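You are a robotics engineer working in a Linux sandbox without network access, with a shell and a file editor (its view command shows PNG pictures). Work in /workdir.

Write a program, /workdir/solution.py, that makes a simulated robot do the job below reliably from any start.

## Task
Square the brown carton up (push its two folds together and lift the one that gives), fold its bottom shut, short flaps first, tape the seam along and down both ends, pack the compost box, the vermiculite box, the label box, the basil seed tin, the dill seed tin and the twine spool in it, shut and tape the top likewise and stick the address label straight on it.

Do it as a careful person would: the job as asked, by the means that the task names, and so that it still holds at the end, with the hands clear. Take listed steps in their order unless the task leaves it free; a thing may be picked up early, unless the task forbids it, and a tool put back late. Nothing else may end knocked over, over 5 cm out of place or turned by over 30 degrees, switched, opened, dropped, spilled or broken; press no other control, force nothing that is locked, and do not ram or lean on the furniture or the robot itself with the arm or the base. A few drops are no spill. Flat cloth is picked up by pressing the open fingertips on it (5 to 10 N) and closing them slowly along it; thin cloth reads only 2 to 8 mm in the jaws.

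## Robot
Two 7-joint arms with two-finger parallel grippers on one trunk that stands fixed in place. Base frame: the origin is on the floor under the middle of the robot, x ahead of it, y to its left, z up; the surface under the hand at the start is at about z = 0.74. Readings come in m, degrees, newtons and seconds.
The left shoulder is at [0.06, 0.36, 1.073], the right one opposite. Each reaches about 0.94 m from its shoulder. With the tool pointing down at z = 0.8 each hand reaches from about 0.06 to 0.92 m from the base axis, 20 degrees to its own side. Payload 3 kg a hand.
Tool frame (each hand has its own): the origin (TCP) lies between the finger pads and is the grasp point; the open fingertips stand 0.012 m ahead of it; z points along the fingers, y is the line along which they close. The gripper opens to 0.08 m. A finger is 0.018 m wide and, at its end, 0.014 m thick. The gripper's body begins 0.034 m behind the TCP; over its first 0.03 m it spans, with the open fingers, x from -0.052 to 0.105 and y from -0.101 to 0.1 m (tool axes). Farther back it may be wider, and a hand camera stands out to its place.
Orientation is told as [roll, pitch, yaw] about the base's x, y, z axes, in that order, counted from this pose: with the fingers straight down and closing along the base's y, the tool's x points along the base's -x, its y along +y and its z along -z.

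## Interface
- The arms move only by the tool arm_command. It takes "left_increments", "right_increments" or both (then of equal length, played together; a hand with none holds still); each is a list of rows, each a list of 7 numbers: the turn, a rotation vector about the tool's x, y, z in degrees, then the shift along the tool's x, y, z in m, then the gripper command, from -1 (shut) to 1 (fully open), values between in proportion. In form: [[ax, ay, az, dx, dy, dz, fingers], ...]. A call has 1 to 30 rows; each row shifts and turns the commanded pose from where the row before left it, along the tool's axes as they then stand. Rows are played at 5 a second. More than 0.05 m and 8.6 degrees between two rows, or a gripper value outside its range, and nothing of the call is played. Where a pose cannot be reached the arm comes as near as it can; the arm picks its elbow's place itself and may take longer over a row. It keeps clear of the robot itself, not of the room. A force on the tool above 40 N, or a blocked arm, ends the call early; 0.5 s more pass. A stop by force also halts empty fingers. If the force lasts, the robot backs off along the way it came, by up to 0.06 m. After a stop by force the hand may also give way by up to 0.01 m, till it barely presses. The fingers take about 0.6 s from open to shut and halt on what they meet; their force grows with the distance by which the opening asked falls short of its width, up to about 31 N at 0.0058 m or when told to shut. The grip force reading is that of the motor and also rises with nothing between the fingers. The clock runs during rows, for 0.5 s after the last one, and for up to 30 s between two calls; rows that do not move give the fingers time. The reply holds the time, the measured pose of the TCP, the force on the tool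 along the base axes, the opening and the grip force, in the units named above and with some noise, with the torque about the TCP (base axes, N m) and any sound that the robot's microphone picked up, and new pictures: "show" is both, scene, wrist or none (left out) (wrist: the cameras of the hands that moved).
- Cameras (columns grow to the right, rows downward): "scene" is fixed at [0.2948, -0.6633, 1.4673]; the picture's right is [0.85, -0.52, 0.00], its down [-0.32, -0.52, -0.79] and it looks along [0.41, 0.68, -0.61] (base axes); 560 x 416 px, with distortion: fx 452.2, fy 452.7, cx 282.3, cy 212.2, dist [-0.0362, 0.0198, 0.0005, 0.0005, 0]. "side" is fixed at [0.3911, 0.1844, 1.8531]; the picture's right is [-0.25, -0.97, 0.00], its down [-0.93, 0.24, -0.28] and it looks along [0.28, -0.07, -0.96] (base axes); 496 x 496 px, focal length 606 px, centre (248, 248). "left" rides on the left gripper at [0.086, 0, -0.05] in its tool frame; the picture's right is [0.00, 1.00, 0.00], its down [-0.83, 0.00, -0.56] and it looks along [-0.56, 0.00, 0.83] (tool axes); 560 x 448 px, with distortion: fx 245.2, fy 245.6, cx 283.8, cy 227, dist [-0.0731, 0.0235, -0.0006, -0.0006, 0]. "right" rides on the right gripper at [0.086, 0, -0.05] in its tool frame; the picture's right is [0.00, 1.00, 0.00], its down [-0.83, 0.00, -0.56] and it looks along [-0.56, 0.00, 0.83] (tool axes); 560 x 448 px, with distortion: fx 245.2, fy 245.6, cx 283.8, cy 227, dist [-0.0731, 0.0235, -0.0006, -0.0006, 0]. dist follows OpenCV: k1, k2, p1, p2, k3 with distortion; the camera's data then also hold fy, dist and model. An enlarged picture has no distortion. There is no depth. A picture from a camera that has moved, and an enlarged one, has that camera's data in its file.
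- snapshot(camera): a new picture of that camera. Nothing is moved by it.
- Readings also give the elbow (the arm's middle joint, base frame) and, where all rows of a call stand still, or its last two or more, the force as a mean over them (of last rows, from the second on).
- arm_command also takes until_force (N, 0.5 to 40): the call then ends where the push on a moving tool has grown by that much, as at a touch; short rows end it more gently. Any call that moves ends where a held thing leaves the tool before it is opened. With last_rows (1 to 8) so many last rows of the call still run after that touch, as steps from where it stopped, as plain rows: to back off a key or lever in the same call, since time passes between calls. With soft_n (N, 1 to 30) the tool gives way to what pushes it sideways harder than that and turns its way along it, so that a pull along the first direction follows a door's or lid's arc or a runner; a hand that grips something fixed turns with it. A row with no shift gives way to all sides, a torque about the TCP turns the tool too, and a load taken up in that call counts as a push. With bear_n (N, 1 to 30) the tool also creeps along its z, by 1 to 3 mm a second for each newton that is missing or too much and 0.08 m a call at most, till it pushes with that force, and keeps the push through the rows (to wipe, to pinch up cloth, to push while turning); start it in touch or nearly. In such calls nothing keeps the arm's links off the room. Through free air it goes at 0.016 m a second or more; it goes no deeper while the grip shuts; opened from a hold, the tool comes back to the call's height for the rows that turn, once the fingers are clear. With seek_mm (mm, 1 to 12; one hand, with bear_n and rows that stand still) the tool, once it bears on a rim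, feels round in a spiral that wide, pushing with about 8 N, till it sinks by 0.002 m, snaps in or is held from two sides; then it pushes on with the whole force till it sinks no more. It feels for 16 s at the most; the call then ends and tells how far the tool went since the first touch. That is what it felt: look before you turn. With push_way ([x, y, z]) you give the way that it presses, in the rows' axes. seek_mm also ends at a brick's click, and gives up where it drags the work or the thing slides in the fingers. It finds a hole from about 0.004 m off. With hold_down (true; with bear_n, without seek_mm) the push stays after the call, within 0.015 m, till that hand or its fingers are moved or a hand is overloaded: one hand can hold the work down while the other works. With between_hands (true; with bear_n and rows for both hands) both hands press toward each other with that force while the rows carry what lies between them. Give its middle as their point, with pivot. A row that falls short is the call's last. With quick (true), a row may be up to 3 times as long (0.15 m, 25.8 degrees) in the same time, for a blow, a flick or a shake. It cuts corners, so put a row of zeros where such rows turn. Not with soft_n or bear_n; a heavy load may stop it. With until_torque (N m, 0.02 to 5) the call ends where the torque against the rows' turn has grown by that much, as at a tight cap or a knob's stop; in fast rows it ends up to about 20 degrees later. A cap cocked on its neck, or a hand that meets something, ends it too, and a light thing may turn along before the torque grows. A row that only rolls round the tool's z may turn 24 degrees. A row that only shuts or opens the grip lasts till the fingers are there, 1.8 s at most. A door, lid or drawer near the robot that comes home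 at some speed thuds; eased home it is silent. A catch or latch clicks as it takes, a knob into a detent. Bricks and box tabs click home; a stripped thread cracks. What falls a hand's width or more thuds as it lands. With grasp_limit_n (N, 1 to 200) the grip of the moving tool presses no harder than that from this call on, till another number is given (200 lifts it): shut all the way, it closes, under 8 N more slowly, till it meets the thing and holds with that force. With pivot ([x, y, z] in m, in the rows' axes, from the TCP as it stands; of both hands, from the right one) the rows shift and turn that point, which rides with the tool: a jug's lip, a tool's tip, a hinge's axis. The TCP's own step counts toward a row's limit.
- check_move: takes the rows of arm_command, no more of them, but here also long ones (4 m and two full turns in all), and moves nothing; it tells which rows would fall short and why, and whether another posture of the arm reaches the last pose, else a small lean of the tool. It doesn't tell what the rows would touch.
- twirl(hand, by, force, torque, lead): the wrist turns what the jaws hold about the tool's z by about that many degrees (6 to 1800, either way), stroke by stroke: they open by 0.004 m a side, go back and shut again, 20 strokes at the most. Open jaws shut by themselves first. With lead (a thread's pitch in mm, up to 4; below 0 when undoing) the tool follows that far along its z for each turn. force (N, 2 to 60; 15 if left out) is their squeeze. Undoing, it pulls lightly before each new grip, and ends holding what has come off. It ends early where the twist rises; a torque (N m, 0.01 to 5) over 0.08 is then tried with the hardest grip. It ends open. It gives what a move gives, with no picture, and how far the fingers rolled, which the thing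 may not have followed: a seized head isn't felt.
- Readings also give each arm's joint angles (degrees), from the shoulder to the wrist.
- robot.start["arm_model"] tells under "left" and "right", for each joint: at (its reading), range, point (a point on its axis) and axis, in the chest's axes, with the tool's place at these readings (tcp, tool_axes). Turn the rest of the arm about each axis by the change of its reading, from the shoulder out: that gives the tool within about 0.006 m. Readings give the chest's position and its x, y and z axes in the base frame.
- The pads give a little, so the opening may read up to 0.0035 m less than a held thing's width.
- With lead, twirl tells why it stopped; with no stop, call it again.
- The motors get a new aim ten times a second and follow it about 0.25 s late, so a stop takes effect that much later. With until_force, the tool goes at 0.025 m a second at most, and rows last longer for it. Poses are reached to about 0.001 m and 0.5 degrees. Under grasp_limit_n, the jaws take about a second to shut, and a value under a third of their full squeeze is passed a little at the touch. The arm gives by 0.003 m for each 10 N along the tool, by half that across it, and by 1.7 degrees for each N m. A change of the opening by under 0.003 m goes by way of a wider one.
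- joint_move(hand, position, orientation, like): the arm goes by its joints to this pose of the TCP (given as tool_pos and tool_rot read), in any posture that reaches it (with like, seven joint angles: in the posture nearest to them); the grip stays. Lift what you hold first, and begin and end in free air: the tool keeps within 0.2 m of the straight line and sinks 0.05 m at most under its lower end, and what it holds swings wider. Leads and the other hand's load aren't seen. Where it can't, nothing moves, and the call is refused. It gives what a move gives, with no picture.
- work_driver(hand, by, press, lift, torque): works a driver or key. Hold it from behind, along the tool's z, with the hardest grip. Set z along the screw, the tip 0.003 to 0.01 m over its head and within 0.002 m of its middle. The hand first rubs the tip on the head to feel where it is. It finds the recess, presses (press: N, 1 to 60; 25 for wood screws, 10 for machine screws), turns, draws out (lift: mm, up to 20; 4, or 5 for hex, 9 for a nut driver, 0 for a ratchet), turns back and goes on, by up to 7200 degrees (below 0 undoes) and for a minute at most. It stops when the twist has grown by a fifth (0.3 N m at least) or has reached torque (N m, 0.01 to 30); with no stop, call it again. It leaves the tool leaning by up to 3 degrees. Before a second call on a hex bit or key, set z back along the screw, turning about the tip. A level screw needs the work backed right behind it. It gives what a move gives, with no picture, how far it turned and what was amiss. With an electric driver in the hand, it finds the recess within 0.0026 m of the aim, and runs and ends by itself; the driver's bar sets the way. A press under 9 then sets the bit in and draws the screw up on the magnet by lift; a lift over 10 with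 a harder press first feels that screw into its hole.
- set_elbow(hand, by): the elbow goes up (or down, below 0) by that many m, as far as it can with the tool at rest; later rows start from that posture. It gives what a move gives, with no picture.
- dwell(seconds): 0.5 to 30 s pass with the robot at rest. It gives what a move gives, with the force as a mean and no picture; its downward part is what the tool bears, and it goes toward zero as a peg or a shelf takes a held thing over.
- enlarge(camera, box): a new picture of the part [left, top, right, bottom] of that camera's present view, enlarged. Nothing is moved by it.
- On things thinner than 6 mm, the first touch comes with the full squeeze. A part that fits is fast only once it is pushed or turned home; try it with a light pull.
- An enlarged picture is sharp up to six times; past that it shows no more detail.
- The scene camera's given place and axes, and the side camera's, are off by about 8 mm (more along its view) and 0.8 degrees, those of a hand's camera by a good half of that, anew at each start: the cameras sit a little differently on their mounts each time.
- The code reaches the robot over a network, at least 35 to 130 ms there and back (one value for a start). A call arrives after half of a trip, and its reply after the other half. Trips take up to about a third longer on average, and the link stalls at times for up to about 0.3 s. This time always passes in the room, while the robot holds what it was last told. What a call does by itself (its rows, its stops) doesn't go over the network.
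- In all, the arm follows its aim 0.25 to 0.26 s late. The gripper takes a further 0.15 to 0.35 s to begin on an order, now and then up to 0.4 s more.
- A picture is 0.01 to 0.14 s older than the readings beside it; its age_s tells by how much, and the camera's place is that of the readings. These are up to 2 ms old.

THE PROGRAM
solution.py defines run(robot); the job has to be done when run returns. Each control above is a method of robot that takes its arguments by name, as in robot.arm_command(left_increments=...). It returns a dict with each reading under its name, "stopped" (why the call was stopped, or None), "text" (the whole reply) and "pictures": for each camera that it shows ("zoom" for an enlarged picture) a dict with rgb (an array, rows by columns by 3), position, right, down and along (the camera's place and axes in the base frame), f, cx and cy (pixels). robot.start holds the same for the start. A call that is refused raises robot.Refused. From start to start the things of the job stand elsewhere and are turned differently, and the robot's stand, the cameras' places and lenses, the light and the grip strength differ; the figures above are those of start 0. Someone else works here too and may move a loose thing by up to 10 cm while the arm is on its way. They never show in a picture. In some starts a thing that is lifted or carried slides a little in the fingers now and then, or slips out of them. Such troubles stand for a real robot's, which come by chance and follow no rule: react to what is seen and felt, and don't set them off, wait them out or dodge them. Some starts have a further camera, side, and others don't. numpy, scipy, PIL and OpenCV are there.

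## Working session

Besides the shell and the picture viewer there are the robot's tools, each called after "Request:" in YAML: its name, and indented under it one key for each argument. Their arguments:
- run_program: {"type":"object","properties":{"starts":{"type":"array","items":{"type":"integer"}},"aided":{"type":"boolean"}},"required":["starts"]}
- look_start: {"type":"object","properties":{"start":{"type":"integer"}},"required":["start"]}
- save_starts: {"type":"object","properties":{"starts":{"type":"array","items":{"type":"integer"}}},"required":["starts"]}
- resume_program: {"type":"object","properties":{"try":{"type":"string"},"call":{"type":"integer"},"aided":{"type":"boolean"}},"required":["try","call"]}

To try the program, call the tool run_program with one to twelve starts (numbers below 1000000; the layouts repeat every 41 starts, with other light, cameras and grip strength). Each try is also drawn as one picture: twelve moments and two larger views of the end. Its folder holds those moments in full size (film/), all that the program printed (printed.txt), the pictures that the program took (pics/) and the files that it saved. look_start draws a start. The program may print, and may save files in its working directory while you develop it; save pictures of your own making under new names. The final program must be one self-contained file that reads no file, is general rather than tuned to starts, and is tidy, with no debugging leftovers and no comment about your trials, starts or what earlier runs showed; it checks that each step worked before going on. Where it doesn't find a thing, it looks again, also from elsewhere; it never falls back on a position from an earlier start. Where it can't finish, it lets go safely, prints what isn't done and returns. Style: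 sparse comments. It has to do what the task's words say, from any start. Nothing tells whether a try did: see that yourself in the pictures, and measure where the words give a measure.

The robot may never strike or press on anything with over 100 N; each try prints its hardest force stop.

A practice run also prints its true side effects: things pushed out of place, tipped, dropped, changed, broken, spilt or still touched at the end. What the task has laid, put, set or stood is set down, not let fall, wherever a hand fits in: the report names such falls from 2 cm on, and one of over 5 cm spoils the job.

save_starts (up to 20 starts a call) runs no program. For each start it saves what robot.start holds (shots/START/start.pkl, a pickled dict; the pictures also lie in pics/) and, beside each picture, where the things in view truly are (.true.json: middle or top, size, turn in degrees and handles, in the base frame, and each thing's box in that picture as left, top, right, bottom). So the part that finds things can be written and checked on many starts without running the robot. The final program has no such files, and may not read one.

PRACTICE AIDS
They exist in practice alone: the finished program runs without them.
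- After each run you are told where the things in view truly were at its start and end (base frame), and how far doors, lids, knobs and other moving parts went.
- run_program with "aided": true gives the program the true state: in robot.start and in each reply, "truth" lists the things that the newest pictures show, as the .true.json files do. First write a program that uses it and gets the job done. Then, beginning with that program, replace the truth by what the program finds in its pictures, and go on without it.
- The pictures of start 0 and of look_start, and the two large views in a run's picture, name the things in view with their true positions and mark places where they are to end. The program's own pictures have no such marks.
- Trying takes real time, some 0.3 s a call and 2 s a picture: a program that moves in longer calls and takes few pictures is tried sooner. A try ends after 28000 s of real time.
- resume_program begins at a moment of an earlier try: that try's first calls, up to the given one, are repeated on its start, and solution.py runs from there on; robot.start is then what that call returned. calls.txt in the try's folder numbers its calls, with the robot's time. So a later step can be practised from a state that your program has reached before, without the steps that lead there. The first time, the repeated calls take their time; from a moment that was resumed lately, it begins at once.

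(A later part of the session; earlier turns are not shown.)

Request:
run_program:
  starts: [238,239,240,242]

```text
start 238: the program ran to its end; ended at 921 s after 435 calls; force stops 0; side effects: none; picture: runs/065_start238/film.png
truly, at the start (base frame, m): brown carton middle [0.587, 0.007, 0.742], turned 1.0 degrees; compost box middle [0.776, -0.222, 0.76], turned 76.0 degrees; brown carton inside top [0.588, -0.037, 0.818], turned 1.0 degrees; vermiculite box middle [0.586, -0.375, 0.758], turned -164.0 degrees; label box middle [0.399, -0.202, 0.75], turned -76.0 degrees; basil seed tin middle [0.679, -0.233, 0.752], turned -162.0 degrees; dill seed tin middle [0.506, -0.253, 0.752], turned -114.0 degrees; twine spool middle [0.379, -0.312, 0.76], turned -122.0 degrees; address label middle [0.432, 0.402, 0.815], turned 76.0 degrees; brown carton left top flap middle [0.556, 0.092, 0.748], turned to 0.0 degrees (shut 90.0, open 0.0); brown carton front top flap middle [0.586, 0.096, 0.742], turned to 0.0 degrees (shut 90.0, open 0.0); leaflet middle [0.356, 0.083, 0.873], turned 90.0 degrees; brown carton left wall middle [0.557, 0.007, 0.748], turned to 2.0 degrees (shut 90.0, open 0.0); brown carton back top flap middle [0.736, 0.099, 0.751], turned to 0.0 degrees (shut 90.0, open 0.0); brown carton left bottom flap middle [0.559, -0.078, 0.748], turned to 0.0 degrees (shut 90.0, open 0.0); brown carton back wall middle [0.737, 0.01, 0.751], turned to 178.0 degrees (shut 90.0, open 0.0)
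truly, at the end (base frame, m): brown carton middle [0.392, -0.076, 0.866], turned -54.0 degrees; compost box middle [0.776, -0.222, 0.76], turned 76.0 degrees; brown carton inside top [0.454, -0.032, 0.911], turned -54.0 degrees; vermiculite box middle [0.586, -0.375, 0.758], turned -164.0 degrees; label box middle [0.382, -0.396, 0.75], turned -16.0 degrees; basil seed tin middle [0.695, -0.279, 0.753], turned -160.0 degrees; dill seed tin middle [0.686, -0.357, 0.752], turned -109.0 degrees; twine spool middle [0.379, -0.312, 0.76], turned -122.0 degrees; address label middle [0.432, 0.402, 0.815], turned 76.0 degrees; label feeder middle [0.407, 0.408, 0.777], turned 76.0 degrees; brown carton right wall middle [0.518, -0.12, 0.866], turned to 88.2 degrees (shut 90.0, open 0.0); brown carton right bottom flap middle [0.496, -0.089, 0.913], turned to 90.0 degrees (shut 90.0, open 0.0); leaflet middle [0.881, 0.384, 0.873], turned 90.0 degrees; red tape gun middle [0.896, -0.359, 0.769], turned 100.0 degrees
truly, parts that move: brown carton left top flap turns from 90 (shut) to 0 (open) degrees: 0 at the start, 0 to 0.4 on the way, 0.2 at the end; brown carton front top flap turns from 90 (shut) to 0 (open) degrees: 0 at the start, 0 to 1.3 on the way, 0.9 at the end; brown carton left wall turns from 90 (shut) to 0 (open) degrees: 2 at the start, 2 to 91.5 on the way, 88.2 at the end; brown carton back top flap turns from 90 (shut) to 0 (open) degrees: 0 at the start, -0.2 to 0.2 on the way, 0.2 at the end; brown carton left bottom flap turns from 90 (shut) to 0 (open) degrees: 0 at the start, 0 to 145.2 on the way, 90 at the end; brown carton back wall turns from 90 (shut) to 0 (open) degrees: 178 at the start, 47 to 178 on the way, 91.8 at the end; brown carton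 front bottom flap turns from 90 (shut) to 0 (open) degrees: 0 at the start, -68.7 to 90.3 on the way, 90.2 at the end; brown carton back bottom flap turns from 90 (shut) to 0 (open) degrees: 0 at the start, -71 to 90.3 on the way, 90.3 at the end
Trouble: stopped (right hand): the held thing left the tool.
Trouble: there is no free place for the tape gun.
Trouble: there is no free place for the tape gun.
Trouble: there is no free place for the tape gun.
Trouble: there is no free place for the tape gun.
Trouble: there is no free place for the tape gun.
Trouble: there is no free place for the tape gun.
Trouble: there is no free place for the tape gun.
Trouble: there is no free place for the tape gun.
Stopped: it did not work out. Not done: shut and tape its bottom, turn it over, pack the goods, shut and tape its top, stick the label on, put things back.

start 239: the program ran to its end; ended at 1002 s after 489 calls; force stops 0; side effects: none; picture: runs/065_start239/film.png
truly, at the start (base frame, m): brown carton middle [0.634, 0.007, 0.742], turned -111.0 degrees; compost box middle [0.716, 0.193, 0.76], turned -5.0 degrees; brown carton inside top [0.592, 0.023, 0.818], turned -111.0 degrees; vermiculite box middle [0.431, 0.083, 0.758], turned -54.0 degrees; label box middle [0.573, 0.234, 0.75], turned -4.0 degrees; basil seed tin middle [0.443, 0.218, 0.752], turned -10.0 degrees; dill seed tin middle [0.671, 0.307, 0.752], turned -120.0 degrees; twine spool middle [0.597, 0.39, 0.76], turned 52.0 degrees; address label middle [0.783, -0.418, 0.815], turned -100.0 degrees; brown carton back top flap middle [0.662, -0.166, 0.751], turned to 0.0 degrees (shut 90.0, open 0.0); brown carton back wall middle [0.579, -0.133, 0.751], turned to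 178.0 degrees (shut 90.0, open 0.0); brown carton right bottom flap middle [0.489, -0.13, 0.744], turned to -0.0 degrees (shut 90.0, open 0.0); brown carton back bottom flap middle [0.496, -0.1, 0.751], turned to 0.0 degrees (shut 90.0, open 0.0); brown carton front top flap middle [0.717, -0.026, 0.742], turned to 0.0 degrees (shut 90.0, open 0.0); red tape gun middle [0.507, -0.444, 0.769], turned -68.0 degrees; brown carton left top flap middle [0.724, 0.003, 0.748], turned to 0.0 degrees (shut 90.0, open 0.0)
truly, at the end (base frame, m): brown carton middle [0.521, 0.011, 0.792], turned -57.0 degrees; compost box middle [0.416, -0.005, 0.767], turned -57.0 degrees; brown carton inside top [0.457, -0.032, 0.748], turned -57.0 degrees; vermiculite box middle [0.468, -0.088, 0.765], turned -60.0 degrees; label box middle [0.472, 0.003, 0.756], turned 125.0 degrees; basil seed tin middle [0.417, -0.007, 0.8], turned -176.0 degrees; dill seed tin middle [0.447, -0.055, 0.795], turned -123.0 degrees; twine spool middle [0.505, -0.06, 0.767], turned 63.0 degrees; address label middle [0.489, -0.018, 0.845], turned 33.0 degrees; red tape gun middle [0.507, -0.461, 0.769], turned -67.0 degrees; label feeder middle [0.809, -0.423, 0.777], turned -100.0 degrees
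truly, parts that move: brown carton back top flap turns from 90 (shut) to 0 (open) degrees: 0 at the start, -133.7 to 90.2 on the way, 89.8 at the end; brown carton back wall turns from 90 (shut) to 0 (open) degrees: 178 at the start, 47 to 178 on the way, 90.6 at the end; brown carton right bottom flap turns from 90 (shut) to 0 (open) degrees: -0 at the start, -0 to 144.3 on the way, 89.7 at the end; brown carton back bottom flap turns from 90 (shut) to 0 (open) degrees: 0 at the start, -69.7 to 90.3 on the way, 90 at the end; brown carton front top flap turns from 90 (shut) to 0 (open) degrees: 0 at the start, -133.1 to 90.2 on the way, 90 at the end; brown carton left top flap turns from 90 (shut) to 0 (open) degrees: 0 at the start, 0 to 95.4 on the way, 89.7 at the end; brown carton left bottom flap turns from 90 (shut) to 0 (open) degrees: 0 at the start, 0 to 146.7 on the way, 89.7 at the end; brown carton front bottom flap turns from 90 (shut) to 0 (open) degrees: 0 at the start, -69 to 90.3 on the way, 90 at the end
The carton is packed, taped and labelled.

start 240: the program ran to its end; ended at 962 s after 470 calls; force stops 0; side effects: none; picture: runs/065_start240/film.png
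truly, at the start (base frame, m): brown carton middle [0.496, 0.098, 0.742], turned -159.0 degrees; compost box middle [0.609, 0.492, 0.76], turned 6.0 degrees; brown carton inside top [0.48, 0.139, 0.818], turned -159.0 degrees; vermiculite box middle [0.725, 0.482, 0.758], turned -35.0 degrees; label box middle [0.793, 0.375, 0.75], turned -161.0 degrees; basil seed tin middle [0.624, 0.256, 0.752], turned -179.0 degrees; dill seed tin middle [0.506, 0.416, 0.752], turned 139.0 degrees; twine spool middle [0.661, 0.376, 0.76], turned 70.0 degrees; address label middle [0.776, -0.267, 0.815], turned -72.0 degrees; brown carton left top flap middle [0.555, 0.029, 0.748], turned to 0.0 degrees (shut 90.0, open 0.0); brown carton front top flap middle [0.528, 0.015, 0.742], turned to 0.0 degrees (shut 90.0, open 0.0); brown carton left wall middle [0.524, 0.109, 0.748], turned to 2.0 degrees (shut 90.0, open 0.0); brown carton back top flap middle [0.389, -0.04, 0.751], turned to 0.0 degrees (shut 90.0, open 0.0); brown carton back wall middle [0.356, 0.043, 0.751], turned to 178.0 degrees (shut 90.0, open 0.0); brown carton left bottom flap middle [0.493, 0.188, 0.748], turned to 0.0 degrees (shut 90.0, open 0.0); brown carton front bottom flap middle [0.464, 0.18, 0.742], turned to 0.0 degrees (shut 90.0, open 0.0)
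truly, at the end (base frame, m): brown carton middle [0.52, 0.011, 0.792], turned -56.0 degrees; brown carton inside top [0.456, -0.032, 0.748], turned -56.0 degrees; vermiculite box middle [0.465, -0.087, 0.765], turned 124.0 degrees; label box middle [0.468, 0.007, 0.757], turned 125.0 degrees; basil seed tin middle [0.418, -0.008, 0.8], turned 18.0 degrees; dill seed tin middle [0.444, -0.05, 0.793], turned 131.0 degrees; twine spool middle [0.507, -0.061, 0.767], turned 80.0 degrees; address label middle [0.487, -0.015, 0.845], turned 34.0 degrees; red tape gun middle [0.554, -0.374, 0.769], turned -87.0 degrees; teaspoon middle [0.59, -0.7, 0.857], turned -15.0 degrees; bowl of vermiculite middle [0.73, -0.7, 0.875], turned -90.0 degrees; plant mister trigger middle [0.927, -0.655, 1.03], turned to -0.0 degrees (shut 0.0, open 20.0); plant mister middle [0.9, -0.67, 0.962], turned -150.0 degrees; label feeder middle [0.801, -0.259, 0.777], turned -72.0 degrees
truly, parts that move: brown carton left top flap turns from 90 (shut) to 0 (open) degrees: 0 at the start, 0 to 94.9 on the way, 89.7 at the end; brown carton front top flap turns from 90 (shut) to 0 (open) degrees: 0 at the start, -130.1 to 90.1 on the way, 90 at the end; brown carton left wall turns from 90 (shut) to 0 (open) degrees: 2 at the start, 2 to 91.6 on the way, 89.3 at the end; brown carton back top flap turns from 90 (shut) to 0 (open) degrees: 0 at the start, -136.4 to 90 on the way, 89.7 at the end; brown carton back wall turns from 90 (shut) to 0 (open) degrees: 178 at the start, 46.9 to 178 on the way, 90.7 at the end; brown carton left bottom flap turns from 90 (shut) to 0 (open) degrees: 0 at the start, 0 to 146.3 on the way, 89.7 at the end; brown carton front bottom flap turns from 90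 (shut) to 0 (open) degrees: 0 at the start, -67.4 to 90.3 on the way, 90 at the end; brown carton back bottom flap turns from 90 (shut) to 0 (open) degrees: 0 at the start, -69.6 to 90.3 on the way, 90 at the end
The carton is packed, taped and labelled.

start 242: the program ran to its end; ended at 978 s after 491 calls; force stops 0; side effects: none; picture: runs/065_start242/film.png
truly, at the start (base frame, m): brown carton middle [0.581, -0.061, 0.742], turned -69.0 degrees; compost box middle [0.592, 0.13, 0.76], turned 178.0 degrees; brown carton inside top [0.539, -0.077, 0.818], turned -69.0 degrees; vermiculite box middle [0.773, 0.299, 0.758], turned 68.0 degrees; label box middle [0.498, 0.203, 0.75], turned 103.0 degrees; basil seed tin middle [0.705, 0.106, 0.752], turned 107.0 degrees; dill seed tin middle [0.687, 0.267, 0.752], turned 102.0 degrees; twine spool middle [0.65, 0.36, 0.76], turned -165.0 degrees; address label middle [0.775, -0.446, 0.815], turned -98.0 degrees; brown carton back bottom flap middle [0.552, -0.232, 0.751], turned to 0.0 degrees (shut 90.0, open 0.0); brown carton right bottom flap middle [0.566, -0.259, 0.744], turned to -0.0 degrees (shut 90.0, open 0.0); brown carton back wall middle [0.635, -0.201, 0.751], turned to 178.0 degrees (shut 90.0, open 0.0); brown carton right wall middle [0.645, -0.229, 0.744], turned to 2.0 degrees (shut 90.0, open 0.0); brown carton back top flap middle [0.718, -0.169, 0.751], turned to 0.0 degrees (shut 90.0, open 0.0); red tape gun middle [0.534, -0.439, 0.769], turned -84.0 degrees; brown carton front bottom flap middle [0.498, -0.092, 0.742], turned to 0.0 degrees (shut 90.0, open 0.0)
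truly, at the end (base frame, m): brown carton middle [0.515, 0.018, 0.792], turned -54.0 degrees; compost box middle [0.412, -0.006, 0.767], turned -55.0 degrees; brown carton inside top [0.453, -0.027, 0.748], turned -54.0 degrees; vermiculite box middle [0.47, -0.081, 0.765], turned -50.0 degrees; label box middle [0.468, 0.005, 0.756], turned -50.0 degrees; basil seed tin middle [0.414, -0.01, 0.8], turned -103.0 degrees; dill seed tin middle [0.444, -0.056, 0.797], turned 116.0 degrees; twine spool middle [0.511, -0.057, 0.774], turned -161.0 degrees; address label middle [0.485, -0.006, 0.845], turned 36.0 degrees; red tape gun middle [0.534, -0.438, 0.769], turned -84.0 degrees; label feeder middle [0.801, -0.45, 0.777], turned -99.0 degrees
truly, parts that move: brown carton back bottom flap turns from 90 (shut) to 0 (open) degrees: 0 at the start, -69 to 90.3 on the way, 90 at the end; brown carton right bottom flap turns from 90 (shut) to 0 (open) degrees: -0 at the start, -0 to 145.5 on the way, 89.7 at the end; brown carton back wall turns from 90 (shut) to 0 (open) degrees: 178 at the start, 47.2 to 178 on the way, 91.4 at the end; brown carton right wall turns from 90 (shut) to 0 (open) degrees: 2 at the start, 2 to 132.8 on the way, 88.6 at the end; brown carton back top flap turns from 90 (shut) to 0 (open) degrees: 0 at the start, -133.7 to 90.3 on the way, 90 at the end; brown carton front bottom flap turns from 90 (shut) to 0 (open) degrees: 0 at the start, -68.5 to 90.3 on the way, 90 at the end; brown carton left bottom flap turns from 90 (shut) to 0 (open) degrees: 0 at the start, 0 to 145.6 on the way, 89.7 at the end; brown carton right top flap turns from 90 (shut) to 0 (open) degrees: -0 at the start, -0 to 94.6 on the way, 89.8 at the end
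The carton is packed, taped and labelled.
```

```bash
cd /workdir; cmp solution.py runs/065_start239/solution.py && echo same; ls runs | tail -10; ls runs/065_start238; tail -60 runs/065_start238/printed.txt
```

```text
same
063_start231
063_start232
064_start233
064_start235
064_start237
064_start238
065_start238
065_start239
065_start240
065_start242
calls.txt
film
film.png
pics
printed.txt
solution.py
Trouble: stopped (right hand): the held thing left the tool.
Trouble: there is no free place for the tape gun.
Trouble: there is no free place for the tape gun.
Trouble: there is no free place for the tape gun.
Trouble: there is no free place for the tape gun.
Trouble: there is no free place for the tape gun.
Trouble: there is no free place for the tape gun.
Trouble: there is no free place for the tape gun.
Trouble: there is no free place for the tape gun.
Stopped: it did not work out. Not done: shut and tape its bottom, turn it over, pack the goods, shut and tape its top, stick the label on, put things back.
```

```bash
cd /workdir; grep -n "^def \|^class \|    def " src/f_job.py src/e_plan.py | head -150
```

```text
src/f_job.py:5:def on_flap(hinge, out, angle, radius, lean, inside=False):
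src/f_job.py:17:def folding(hinge, out, angle, radius, lean, aside=0):
src/f_job.py:25:def steps(start, end, by):
src/f_job.py:29:def gun_pose(roller, along, tilt):
src/f_job.py:36:def seating(slip):
src/f_job.py:41:def hub_slip(view):
src/f_job.py:53:    def misses(slip):
src/f_job.py:62:def pinching(hand, tip, toward, dip):
src/f_job.py:78:class Job:
src/f_job.py:79:    def __init__(self, robot):
src/f_job.py:92:    def view(self, hand):
src/f_job.py:98:    def look(self, goals, work=None):
src/f_job.py:102:    def height(self):
src/f_job.py:110:    def crowded(self):
src/f_job.py:113:    def rest(self, *hands, outward=10):
src/f_job.py:118:    def settle(self, hands):
src/f_job.py:121:    def free_hands(self):
src/f_job.py:124:    def make_way(self, hand):
src/f_job.py:128:    def scan(self, poses):
src/f_job.py:136:    def box(self):
src/f_job.py:139:    def others(self, thing=None):
src/f_job.py:143:    def survey(self):
src/f_job.py:173:    def overhead(self, hand, place, height):
src/f_job.py:178:    def locate(self, thing, hand, views=None):
src/f_job.py:180:        def spot(views, near, any_side=thing.fallen):
src/f_job.py:197:    def measure(self):
src/f_job.py:222:    def obstacles(self, thing, others=None):
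src/f_job.py:225:    def choose(self, thing, place=None, packing=False, hands=None, least=6):
src/f_job.py:236:    def choose_for_gun(self):
src/f_job.py:245:    def serves(self, thing, place, least=14):
src/f_job.py:254:    def approach(self, thing, touches, above, path=()):
src/f_job.py:272:    def take(self, thing, hand, grasp):
src/f_job.py:297:    def gripping(self):
src/f_job.py:301:    def check_hold(self):
src/f_job.py:305:    def check_seat(self):
src/f_job.py:312:    def seated(self, pose):
src/f_job.py:316:    def set_down(self, place):
src/f_job.py:335:    def free_place(self, thing, near, zones, spacing, suits, spins=(0,)):
src/f_job.py:352:    def put_down(self, near, spacing, then=None):
src/f_job.py:357:        def suits(place):
src/f_job.py:365:    def put_aside(self, thing):
src/f_job.py:372:    def drag(self, thing, touches, path):
src/f_job.py:389:    def draw_out(self, thing):
src/f_job.py:398:        def suits(place):
src/f_job.py:409:    def clear_zones(self, things):
src/f_job.py:419:    def put_back(self):
src/f_job.py:433:    def bring_flat(self):
src/f_job.py:456:    def wall_pusher(self, crease, u):
src/f_job.py:460:        def pose(angle):
src/f_job.py:475:    def fold_hands(self, u):
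src/f_job.py:479:    def feel_folds(self):
src/f_job.py:500:    def raise_wall(self, corner, u, start, end):
src/f_job.py:505:        def stopping(angle):
src/f_job.py:529:    def square_up(self):
src/f_job.py:543:    def tumble(self, angle, ahead, touch, lead=(0.5, 0.6)):
src/f_job.py:551:        def pose(hand, t, gap, lift=0.015):
src/f_job.py:578:    def shove(self):
src/f_job.py:597:    def stand_up(self):
src/f_job.py:609:    def turn_over(self):
src/f_job.py:620:    def frame(self):
src/f_job.py:623:    def hinges(self, long):
src/f_job.py:629:    def splay(self, long, angle):
src/f_job.py:634:        def pose(h, a):
src/f_job.py:648:    def fold_pair(self, long, start, end, leans, radius, stay=1):
src/f_job.py:651:        def pose(h, a):
src/f_job.py:654:        def above(h, a, off):
src/f_job.py:665:    def shut_bottom(self):
src/f_job.py:678:    def press_shut(self):
src/f_job.py:685:    def hold_flaps(self, spot, R, force, where):
src/f_job.py:694:    def shut_top(self):
src/f_job.py:709:        def pose(h, a):
src/f_job.py:713:        def fold(h, start):
src/f_job.py:738:    def seal(self, shut):
src/f_job.py:753:    def take_gun(self):
src/f_job.py:760:    def stow_gun(self):
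src/f_job.py:772:    def tape(self):
src/f_job.py:778:        def at(edge, ahead, up, tilt):
src/f_job.py:781:        def roll(edge, *points, **options):
src/f_job.py:786:        def meet(pose, way):
src/f_job.py:839:    def hold_aside(self):
src/f_job.py:851:    def release_flaps(self):
src/f_job.py:859:    def tape_contrast(self):
src/f_job.py:874:    def open_top(self):
src/f_job.py:878:    def pack(self):
src/f_job.py:890:    def pack_one(self, good):
src/f_job.py:916:    def label_hand(self):
src/f_job.py:919:    def label_end(self, ahead, up):
src/f_job.py:923:    def peel_label(self):
src/f_job.py:937:    def make_room(self):
src/f_job.py:944:    def stick_label(self):
src/f_job.py:953:        def lowering(angle):
src/f_job.py:958:        def dab(ahead, up):
src/f_job.py:961:        def press_on(ahead, force):
src/f_job.py:989:    def steps(self):
src/f_job.py:996:    def look_for_dropped(self):
src/f_job.py:1010:    def pass_gun(self):
src/f_job.py:1015:        def at(hand, out):
src/f_job.py:1035:    def recover_gun(self):
src/f_job.py:1054:    def let_go(self):
src/f_job.py:1072:    def attempt(self, step):
src/f_job.py:1087:def run(robot):
src/e_plan.py:24:def facing(d):
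src/e_plan.py:30:def apart(a, b):
src/e_plan.py:35:def hand_points(gap):
src/e_plan.py:46:def walls(things, place=None):
src/e_plan.py:50:def benches(table):
src/e_plan.py:57:def room(pose, obstacles):
src/e_plan.py:63:def hand_pose(place, grasp):
src/e_plan.py:69:def good_grasps(good, packing):
src/e_plan.py:80:def gun_grasps(gun):
src/e_plan.py:86:def carrying_grasps(gun):
src/e_plan.py:94:def touches_on(spot, gap):
src/e_plan.py:98:def best_grasp(place, grasps, obstacles, hands=HANDS, least=6):
src/e_plan.py:113:def flat_touches(start, goal):
src/e_plan.py:125:def moved(thing, pose, shift=0.012, spin=8):
src/e_plan.py:129:def drag_path(start, goal, lag):
src/e_plan.py:134:def plan_work(flat, loose, stuck, fixed, table):
src/e_plan.py:138:    def stuck_in(zones):
src/e_plan.py:141:    def cost(zones):
```

```bash
cd /workdir; sed -n 125,432p src/f_job.py; sed -n 750,772p src/f_job.py;  sed -n 985,1120p src/f_job.py
```

```text
        if OTHER[hand] in self.free_hands() and self.arms.place(OTHER[hand])[1] * SIDE[hand] > -0.35:
            self.rest(OTHER[hand])

    def scan(self, poses):
        views = []
        for eye, target, right in poses:
            views += self.look({h: (*looking(vec(*eye) * (1, m, 1), vec(target[0], m * target[1], TABLE),
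                                             vec(m * right[0], right[1], 0)), OPEN)
                                for h, m in SIDE.items() if h in self.free_hands()})
        return views

    def box(self):
        return self.flat if self.carton.pose is None else self.carton

    def others(self, thing=None):
        things = [self.box(), self.gun, self.label, self.leaflet] + [g for g in self.goods if g not in self.packed]
        return [t for t in things if t is not thing and t.pose is not None]

    def survey(self):
        """Finds all things, and with them how the cameras sit on the hands."""
        things = [self.flat, self.gun, self.label, self.leaflet] + self.goods
        arms, flat, mounts, views = self.arms, self.flat, list(self.arms.mount.values()), []
        arms.go({h: [(level(p, max(1.12, p[2])), R)] for h, (p, R) in arms.aim.items()})
        for poses in SURVEYS:
            views += self.scan(poses)
            bare = bare_cells(views)
            self.table = bare[hull(bare), :2]
            for thing in things:
                if thing.pose is None and find(thing, views, self.table, taken=self.others(), tolerance=5):
                    if thing is flat:
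                        fit([flat], views, (10, 5), mounts)
            fit([t for t in self.others() if t is not self.leaflet], views, (6, 4, 3), mounts)
            missing = [t.name for t in things if t.pose is None]
            if not missing:
                break
        else:
            raise Failed('not found: ' + ', '.join(missing))
        before = flat.pose
        close = self.look({h: (flat.centre(0.14) + 0.13 * m * Y, leaning(m * Y, 0)) for h, m in SIDE.items()})
        fit([flat], close, (14, 10, 6))
        if agreement(flat, close, 8)[0] > 0.7 and not moved(flat, before):
            flat.pose = before
            fit([t for t in things if t is not self.leaflet], views + close, (10, 6, 4, 3), mounts)
        else:
            self.locate(flat, 'left')
        for hand in HANDS:
            arms.resync(hand)

    def overhead(self, hand, place, height):
        out = level(place - SHOULDER[hand], 0)
        eye = level(SHOULDER[hand] + unit(out) * np.clip(dist(out) - 0.1, 0.3, 0.58), height)
        return (*looking(eye, level(place, TABLE), np.cross(Z, out)), OPEN)

    def locate(self, thing, hand, views=None):
        """Finds a thing again: in the given pictures, else from above its last place, else from all round."""
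        def spot(views, near, any_side=thing.fallen):
            if any_side:
                return find_fallen(thing, views, self.table, near, self.others(thing))
            return (follow(thing, views) and (near is not None or not thing.sided)
                    or find(thing, views, self.table, near, self.others(thing)))

        if views and propped(thing.pose) and agreement(thing, views, 5)[0] > 0.6:
            return
        if thing is not self.leaflet:
            if views and spot(views, thing.pose, thing.fallen and thing in self.goods):
                return
            self.make_way(hand)
            if spot(self.look({hand: self.overhead(hand, thing.centre(), 1.16)}), thing.pose):
                return
        if not any(spot(self.scan(poses), None) for poses in SURVEYS):
            raise Failed(f'the {thing.name} is not to be found')

    def measure(self):
        """Looks at the carton from both sides; returns its middle, its axis and its cross axis."""
        carton, middle = self.carton, self.frame()[0]
        views = self.look({h: (*looking(level(middle + 0.29 * SIDE[h] * Y, max(1.14, middle[2] + 0.33)),
                                        middle + 0.05 * Z, SIDE[h] * X), OPEN) for h in self.free_hands()})
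        expected = carton.middle, carton.pose
        for carton.middle, carton.pose in [expected, *self.unturned]:
            if find_carton(carton, views, self.table, self.others(carton)):
                break
        else:
            carton.middle, carton.pose = expected
            raise Failed('the carton is not as it should be')
        self.views, self.unturned = views, []
        if carton.middle != expected[0]:
            carton.fallen = True
            raise Failed('the carton slipped from between the hands')
        self.rest(*[h for h in self.free_hands() if not self.arms.untwist(h)])
        astray = dist(carton.pose[:2], self.stand[:2]) + abs(carton.pose[2] - self.stand[2]) / 400
        if astray > 0.03 and carton.middle != HALF_WIDTH and self.free_hands() == HANDS:
            self.tumble(0, carton.middle, (0, 0.02))
            self.measure()
        return self.frame()

    # ------------------------------------------------------------ handling things

    def obstacles(self, thing, others=None):
        return walls(others or self.others(thing)) + (benches(self.table) if thing.fallen else [])

    def choose(self, thing, place=None, packing=False, hands=None, least=6):
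        """The best hand and grasp for a thing at a place, or None; for packing, with the open carton standing by."""
        special = {self.gun: gun_grasps(self.gun), self.leaflet: LEAFLET_GRASPS}
        grasps = special.get(thing) or good_grasps(thing, packing)
        others = self.others(thing)
        if packing and self.box() is self.flat:
            others[0] = Carton()
            others[0].expect(self.stand, self.stand[2], HALF_HEIGHT, 0, -80)
        hands = hands or ([self.label_hand()] if thing is self.leaflet else self.free_hands())
        return best_grasp(thing.pose if place is None else place, grasps, self.obstacles(thing, others), hands, least)

    def choose_for_gun(self):
        """A grasp to move the gun by; the left hand reaches over the carton only where the right one has none."""
        gun, obstacles = self.gun, self.obstacles(self.gun)
        options = [('right', gun_grasps), ('right', carrying_grasps), ('left', gun_grasps), ('left', carrying_grasps)]
        if gun.pose[1] > 0 or not gun.fallen:
            options.insert(1, options.pop(2))
        return next(filter(None, (best_grasp(gun.pose, grasps(gun), obstacles, [hand])
                                  for hand, grasps in options if hand in self.free_hands())), None)

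    def serves(self, thing, place, least=14):
        """Whether the job can go on with the thing at that place."""
        if thing is self.leaflet:
            poses = hand_pose(self.gun.pose, GUN_GRASP), (*self.label_end(-0.05, 0.06), 0.03), (*self.label_end(0, 0), 0.03)
            return min(room(pose, walls([thing], place)) for pose in poses) > 0.015
        if thing is self.gun:
            return bearing(place - SHOULDER['right']) < 22 and self.choose(thing, place, hands=['right'])
        return self.choose(thing, place, True, HANDS, least)

    def approach(self, thing, touches, above, path=()):
        """Brings the hands over a thing and looks; False if it is no longer where that was planned for."""
        planned = thing.pose
        self.settle(touches)
        goals = {h: shifted(hand_pose(planned, t), (above - t.spot[2]) * Z) for h, t in touches.items()}
        work = {h: [hand_pose(p, t) for p in (planned, *path)] for h, t in touches.items()}
        work = {h: way + [shifted(way[-1], (0.2 if thing is self.gun else 0.07) * Z)] for h, way in work.items()}
        if thing is self.leaflet:
            self.locate(thing, None)
            self.rest(*HANDS)
        else:
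            self.locate(thing, next(iter(touches)), self.look(goals, work))
        if moved(thing, planned):
            return False
        if not all(self.arms.arrived(h, goal) for h, goal in goals.items()):
            self.arms.travel(goals, self.height(), work)
        return True

    def take(self, thing, hand, grasp):
        arms = self.arms
        self.make_way(hand)
        above = 0.1 if thing is self.gun else max(0.07, grasp.spot[2] + 0.04 + 0.02 * (thing is self.leaflet))
        if not self.approach(thing, {hand: grasp}, above):
            return False
        pose = hand_pose(thing.pose, grasp)
        arms.move(hand, shifted(pose, (above - 0.015 - grasp.spot[2]) * Z))
        if not arms.move(hand, pose, until_force=6):
            arms.squeeze(hand, GENTLE if thing in self.goods else UNLIMITED)
            askew = propped(thing.pose) * 0.012
            if -0.007 < arms.gap(hand) - grasp.width < 0.003 + askew:
                self.homes.setdefault(thing, thing.pose)
                thing.sided = False  # from here on it is known which end is which
                if thing is self.gun:
                    grasp = grasp._replace(cant=grasp.cant * (arms.gap(hand) > grasp.width + 0.003))
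                    thing.pose, self.first_slip = thing.pose[:3], np.zeros(3) if askew else hub_slip(self.view(hand))
                self.held, self.slip = (thing, hand, grasp), np.zeros(3)
                arms.shift(hand, 0.02 * Z, 0.07 * Z, step=0.025, hold=1)
                self.check_hold()
                return True
            arms.release(hand, grasp.opening)
        arms.shift(hand, 0.07 * Z, step=0.025)
        return False

    def gripping(self):
        _, hand, grasp = self.held
        return self.arms.opening[hand] == SHUT and self.arms.gap(hand) > grasp.width - 0.009

    def check_hold(self):
        if not self.gripping():
            raise Failed(f'the {self.held[0].name} slipped out of the fingers')

    def check_seat(self):
        """Notes how the gun has turned and slid in the jaws since it was gripped."""
        self.check_hold()
        slip = hub_slip(self.view(self.held[1])) - np.nan_to_num(self.first_slip)
        if np.isfinite(slip).all():
            self.slip = slip

    def seated(self, pose):
        Q, shift = seating(self.slip)
        return pose[0] - pose[1] @ shift, pose[1] @ Q.T

    def set_down(self, place):
        arms, (thing, hand, grasp) = self.arms, self.held
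        down = self.seated(hand_pose(place, grasp))
        if thing is self.gun and arms.axes(hand)[2, 2] > -0.7 and not thing.fallen:
            middle, u, _ = self.frame()
            arms.steer(hand, [gun_pose(middle + 0.21 * u + 0.16 * Z, -u, -10), home(hand, 0, 0.68)])
        arms.travel({hand: shifted(down, 0.06 * Z)}, self.height(), {hand: [down]})
        if thing is self.gun and grasp.pitch == GUN_PITCH:
            self.check_seat()
            down = self.seated(hand_pose(place, grasp))
        arms.move(hand, shifted(down, 0.025 * Z), step=0.02, hold=1)
        if arms.touch(hand, down, -0.006 * Z, 4) < -0.018:
            raise Failed(f'something is in the way of the {thing.name}')
        self.check_hold()
        arms.release(hand, grasp.opening)
        thing.pose, self.held = place, None
        arms.shift(hand, 0.02 * Z, 0.07 * Z, hold=1)
        self.locate(thing, hand, [self.view(hand)])

    def free_place(self, thing, near, zones, spacing, suits, spins=(0,)):
        """The pose nearest to the given one that keeps off the zones and other things, and suits."""
        shapes = [t.footprint() for t in self.others(thing)]
        inset = min(0.045, depth_in(self.table, thing.footprint(self.homes.get(thing))).min() - 0.001)
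        offsets = np.vstack([grid(-0.45, 0.66, -0.69, 0.69, spin, 0.015).reshape(-1, 3) for spin in spins])
        places = near + offsets[np.argsort(np.hypot(*offsets.T[:2]) + np.abs(offsets[:, 2]) / 600)]
        inside = (depth_in(self.table, places) > 0.01) & (np.max([depth_in(s, places) for s in zones + shapes], 0) < 0)
        for spacing, inset in ((spacing, inset), (min(spacing, 0.012), inset - np.ptp(thing.bodies()[0]) / 7)):
            for place in places[inside]:
                shape = thing.footprint(place)
                if (depth_in(self.table, shape).min() > inset and all(apart(shape, zone) > 0.02 for zone in zones)
                        and all(apart(shape, s) > spacing for s in shapes) and suits(place)):
                    return place
        if zones and thing.fallen:
            return self.free_place(thing, near, [], spacing, suits, spins)
        raise Failed(f'there is no free place for the {thing.name}')

    def put_down(self, near, spacing, then=None):
        """Sets the held thing down where it serves the job or, if a hand is named, where that one can take it."""
        thing, hand, grasp = self.held
        obstacles = self.obstacles(thing)

        def suits(place):
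            least = 6 if dist(place, self.homes[thing]) < 0.04 else 8 if thing is self.leaflet else 14
            return (best_grasp(place, [grasp], obstacles, [hand], least)
                    and (self.choose(thing, place, hands=[then], least=least) if then else self.serves(thing, place)))

        most = thing.period // 2 if thing.fallen else min(thing.period, 90)
        self.set_down(self.free_place(thing, near, self.zones, spacing, suits, range(-most, most + 1, 15)))

    def put_aside(self, thing):
        choice = self.choose_for_gun() if thing is self.gun else self.choose(thing)
        if choice is None:
            self.draw_out(thing)
        elif self.take(thing, *choice):
            self.put_down(thing.pose, 0.03, 'right' if thing is self.gun and choice[0] == 'left' else None)

    def drag(self, thing, touches, path):
        """Slides a thing along a path under the fingertips."""
        arms, sink = self.arms, {}
        arms.go({h: [shifted(hand_pose(thing.pose, t), 0.009 * Z)] for h, t in touches.items()})
        for hand, touch in touches.items():
            pose = hand_pose(thing.pose, touch)
            arms.touch(hand, pose, -0.01 * Z, 4)
            sink[hand] = (arms.place(hand) - pose[0]) * Z - 0.0025 * Z
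        if thing is self.flat:
            arms.go({h: [shifted(hand_pose(p, t), sink[h]) for p in path] for h, t in touches.items()}, step=0.02, sweep=5)
        else:
            for shift in (0 * Z, level(path[-1] - thing.pose[:3], 0)):
                arms.press(hand, shifted(arms.aim[hand], shift), 12 if thing is self.gun else 5, 4, step=0.01)
        arms.go({h: arms.by(h, 0.02 * Z, (0.11 if thing is self.flat else 0.06) * Z) for h in touches}, hold=1)
        thing.pose = path[-1]
        self.locate(thing, next(iter(touches)), [self.view(h) for h in touches])

    def draw_out(self, thing):
        """Slides a thing that no hand can grip where it lies to where one can."""
        others, obstacles = self.others(thing), self.obstacles(thing)
        touches = touches_on(GUN_HUB, 0.03) if thing is self.gun else touches_on(thing.parts[0].max(0) * Z, 0.002)
        choice = thing is not self.leaflet and best_grasp(thing.pose, touches, obstacles)
        if not choice:
            raise Failed(f'no hand gets at the {thing.name}')
        hand, touch = choice

        def suits(place):
            path = np.linspace(thing.pose[:3], place, 8)[1:]
            return (all(apart(thing.footprint(p), t.footprint()) > 0.003 for p in path for t in others)
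                    and self.choose(thing, place, least=10)
                    and all(best_grasp(p, [touch], obstacles, [hand]) for p in path))

        self.make_way(hand)
        if self.approach(thing, {hand: touch._replace(opening=0.06)}, touch.spot[2] + 0.06):
            self.homes.setdefault(thing, thing.pose)
            self.drag(thing, {hand: touch}, [self.free_place(thing, thing.pose[:3], [], 0.015, suits)])

    def clear_zones(self, things):
        """Puts aside what lies in the zones or would be out of reach later on."""
        for _ in range(16):
            blocking = [t for t in things if min(apart(zone, t.footprint()) for zone in self.zones) < 0.01
                        or not self.serves(t, t.pose, 6)]
            if not blocking:
                return
            self.put_aside(next(filter(self.choose, blocking), blocking[0]))
        raise Failed('the work place could not be cleared')

    def put_back(self):
        self.zones = []
        for thing, place in reversed([item for item in self.homes.items() if item[0] not in self.packed]):
            hand = 'left' if place[1] > 0 else 'right'
            for _ in range(RETRIES + 1):
                choice = moved(thing, place, 0.032, 20) and (self.choose(thing, hands=[hand]) or self.choose(thing, least=2))
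                if choice and self.take(thing, *choice):
                    self.put_down(place, 0.006 if choice[0] == hand else 0.04, hand)
            if moved(thing, place, 0.045, 28):
                raise Failed(f'the {thing.name} is not back in its place')
        self.rest(*HANDS)

    # ------------------------------------------------------------ squaring

            raise Failed('the tape does not hold all along')
        self.carton.pose[4:] = 90

    def take_gun(self):
        for _ in range(RETRIES + 1):
            if not self.held and (choice := self.choose(self.gun, hands=['right'], least=2)):
                self.take(self.gun, *choice)
        if not self.held:
            raise Failed('the tape gun could not be gripped')

    def stow_gun(self):
        """Lays the gun out of the way or, once the top is taped, back in its place."""
        gun = self.gun
        back = self.packed and self.homes[gun][1] < 0
        if back:
            self.zones = [ground(PEEL_ZONE, self.label.pose)]
        if back or min(apart(zone, gun.footprint()) for zone in self.zones) < 0:
            self.take_gun()
            self.put_down(*((self.homes[gun], 0.006) if back else (gun.pose, 0.012)))
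        elif self.held:
            self.set_down(gun.pose)

    def tape(self):
            raise Failed('the label is not on the carton')

    # ------------------------------------------------------------ the whole

    def steps(self):
        return [('find the things', self.survey), ('square the carton', self.square_up),
                ('stand it on end', self.stand_up), ('shut and tape its bottom', lambda: self.seal(self.shut_bottom)),
                ('turn it over', self.turn_over), ('pack the goods', self.pack),
                ('shut and tape its top', lambda: self.seal(self.shut_top)), ('stick the label on', self.stick_label),
                ('put things back', self.put_back)]

    def look_for_dropped(self):
        """A good that was lost over the open carton and is not on the table has fallen in."""
        (thing, hand, grasp), self.held = self.held, None
        where, thing.fallen = self.arms.place(hand), thing is not self.leaflet
        self.arms.release(hand, OPEN)
        if dist(where[:2], hand_pose(thing.pose, grasp)[0][:2]) > 0.05:
            thing.pose = vec(*where[:2], thing.pose[2])
        try:
            self.locate(thing, hand)
        except Failed:
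            if not (thing in self.goods and self.carton.middle == HALF_HEIGHT and dist(where[:2], self.carton.pose[:2]) < 0.15):
                raise
            self.packed.append(thing)

    def pass_gun(self):
        """Hangs the held gun nose down between the hands, and the other hand takes it from its other side."""
        arms, (gun, giver, _), height = self.arms, self.held, self.height() + 0.14
        taker = OTHER[giver]

        def at(hand, out):
            place = vec(0.56, SIDE[hand] * (0.003 + out), height + GUN_REGRIP * (hand == giver))
            return place, leaning(SIDE[hand] * Y, 90 - GUN_PITCH)

        self.rest(*HANDS)
        arms.fly({giver: [at(giver, 0.25), at(giver, 0)], taker: [(*at(taker, 0.25), GUN_GRASP.opening), at(taker, 0.15)]},
                 {taker: [at(taker, 0)]})
        arms.move(taker, at(taker, 0.04))
        if self.gripping() and not arms.move(taker, at(taker, 0), until_force=6):
            arms.squeeze(taker, UNLIMITED)
            if abs(arms.gap(taker) - GUN_GRASP.width) < 0.004:
                self.held, self.first_slip = (gun, taker, GUN_GRASP), np.zeros(3)
                gun.lay(False)
        free = OTHER[self.held[1]]
        arms.release(free, GUN_GRASP.opening)
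        for hand in (free, OTHER[free]):
            arms.move(hand, at(hand, 0.25))
            self.rest(hand)
        self.check_hold()

    def recover_gun(self):
        """Turns the fallen gun over if need be, and leaves it where the right hand can take it."""
        gun = self.gun
        self.locate(gun, self.free_hands()[0 if gun.pose[1] > 0 else -1])
        for _ in range(2 * RETRIES):
            if not gun.overturned and not propped(gun.pose) and self.serves(gun, gun.pose):
                gun.fallen = False
                return
            if self.holding and (gun.overturned or not self.choose_for_gun()):
                self.release_flaps()
                self.measure()
            choice = self.choose_for_gun()
            if not (choice and choice[1].pitch == OVERTURNED_GRASP.pitch):
                self.put_aside(gun)
            elif self.take(gun, *choice):
                self.pass_gun()
                self.put_down(gun.pose, 0.03, 'right' if self.held[1] == 'left' else None)
        raise Failed('the fallen tape gun could not be laid ready')

    def let_go(self):
        """After a mishap: lifts the hands, and sets down or looks for what was held."""
        arms = self.arms
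        with contextlib.suppress(Failed):  # the loss of a thing may stop the move after it, too
            arms.shift(self.free_hands()[0], 0 * Z)
        for hand in self.free_hands():
            arms.resync(hand)
            push = arms.force(hand)
            arms.shift(hand, 0.008 * unit(push) * (dist(push) > 5) + 0.01 * Z, 0.1 * Z, step=0.02)
        if self.holding == 'side':
            self.release_flaps()
        if self.held:
            if self.gripping():
                self.put_down(self.held[0].pose, 0, self.held[1])
            else:
                self.look_for_dropped()
        self.rest(*self.free_hands())

    def attempt(self, step):
        for tries in range(3 * RETRIES):
            try:
                if tries:
                    self.let_go()
                    if self.carton.pose is not None and not self.holding:
                        self.measure()
                    if self.gun.fallen:
                        self.recover_gun()
                return step()
            except Failed as trouble:
                print(f'Trouble: {trouble}.')
        raise Failed('it did not work out')


def run(robot):
    job = Job(robot)
    steps = job.steps()
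    for k, (_, step) in enumerate(steps):
        try:
            job.attempt(step)
        except Exception as trouble:
            print(f'Stopped: {trouble}. Not done: ' + ', '.join(name for name, _ in steps[k:]) + '.')
            job.holding = None
                job.let_go()
            return
    print('The carton is packed, taped and labelled.')
```

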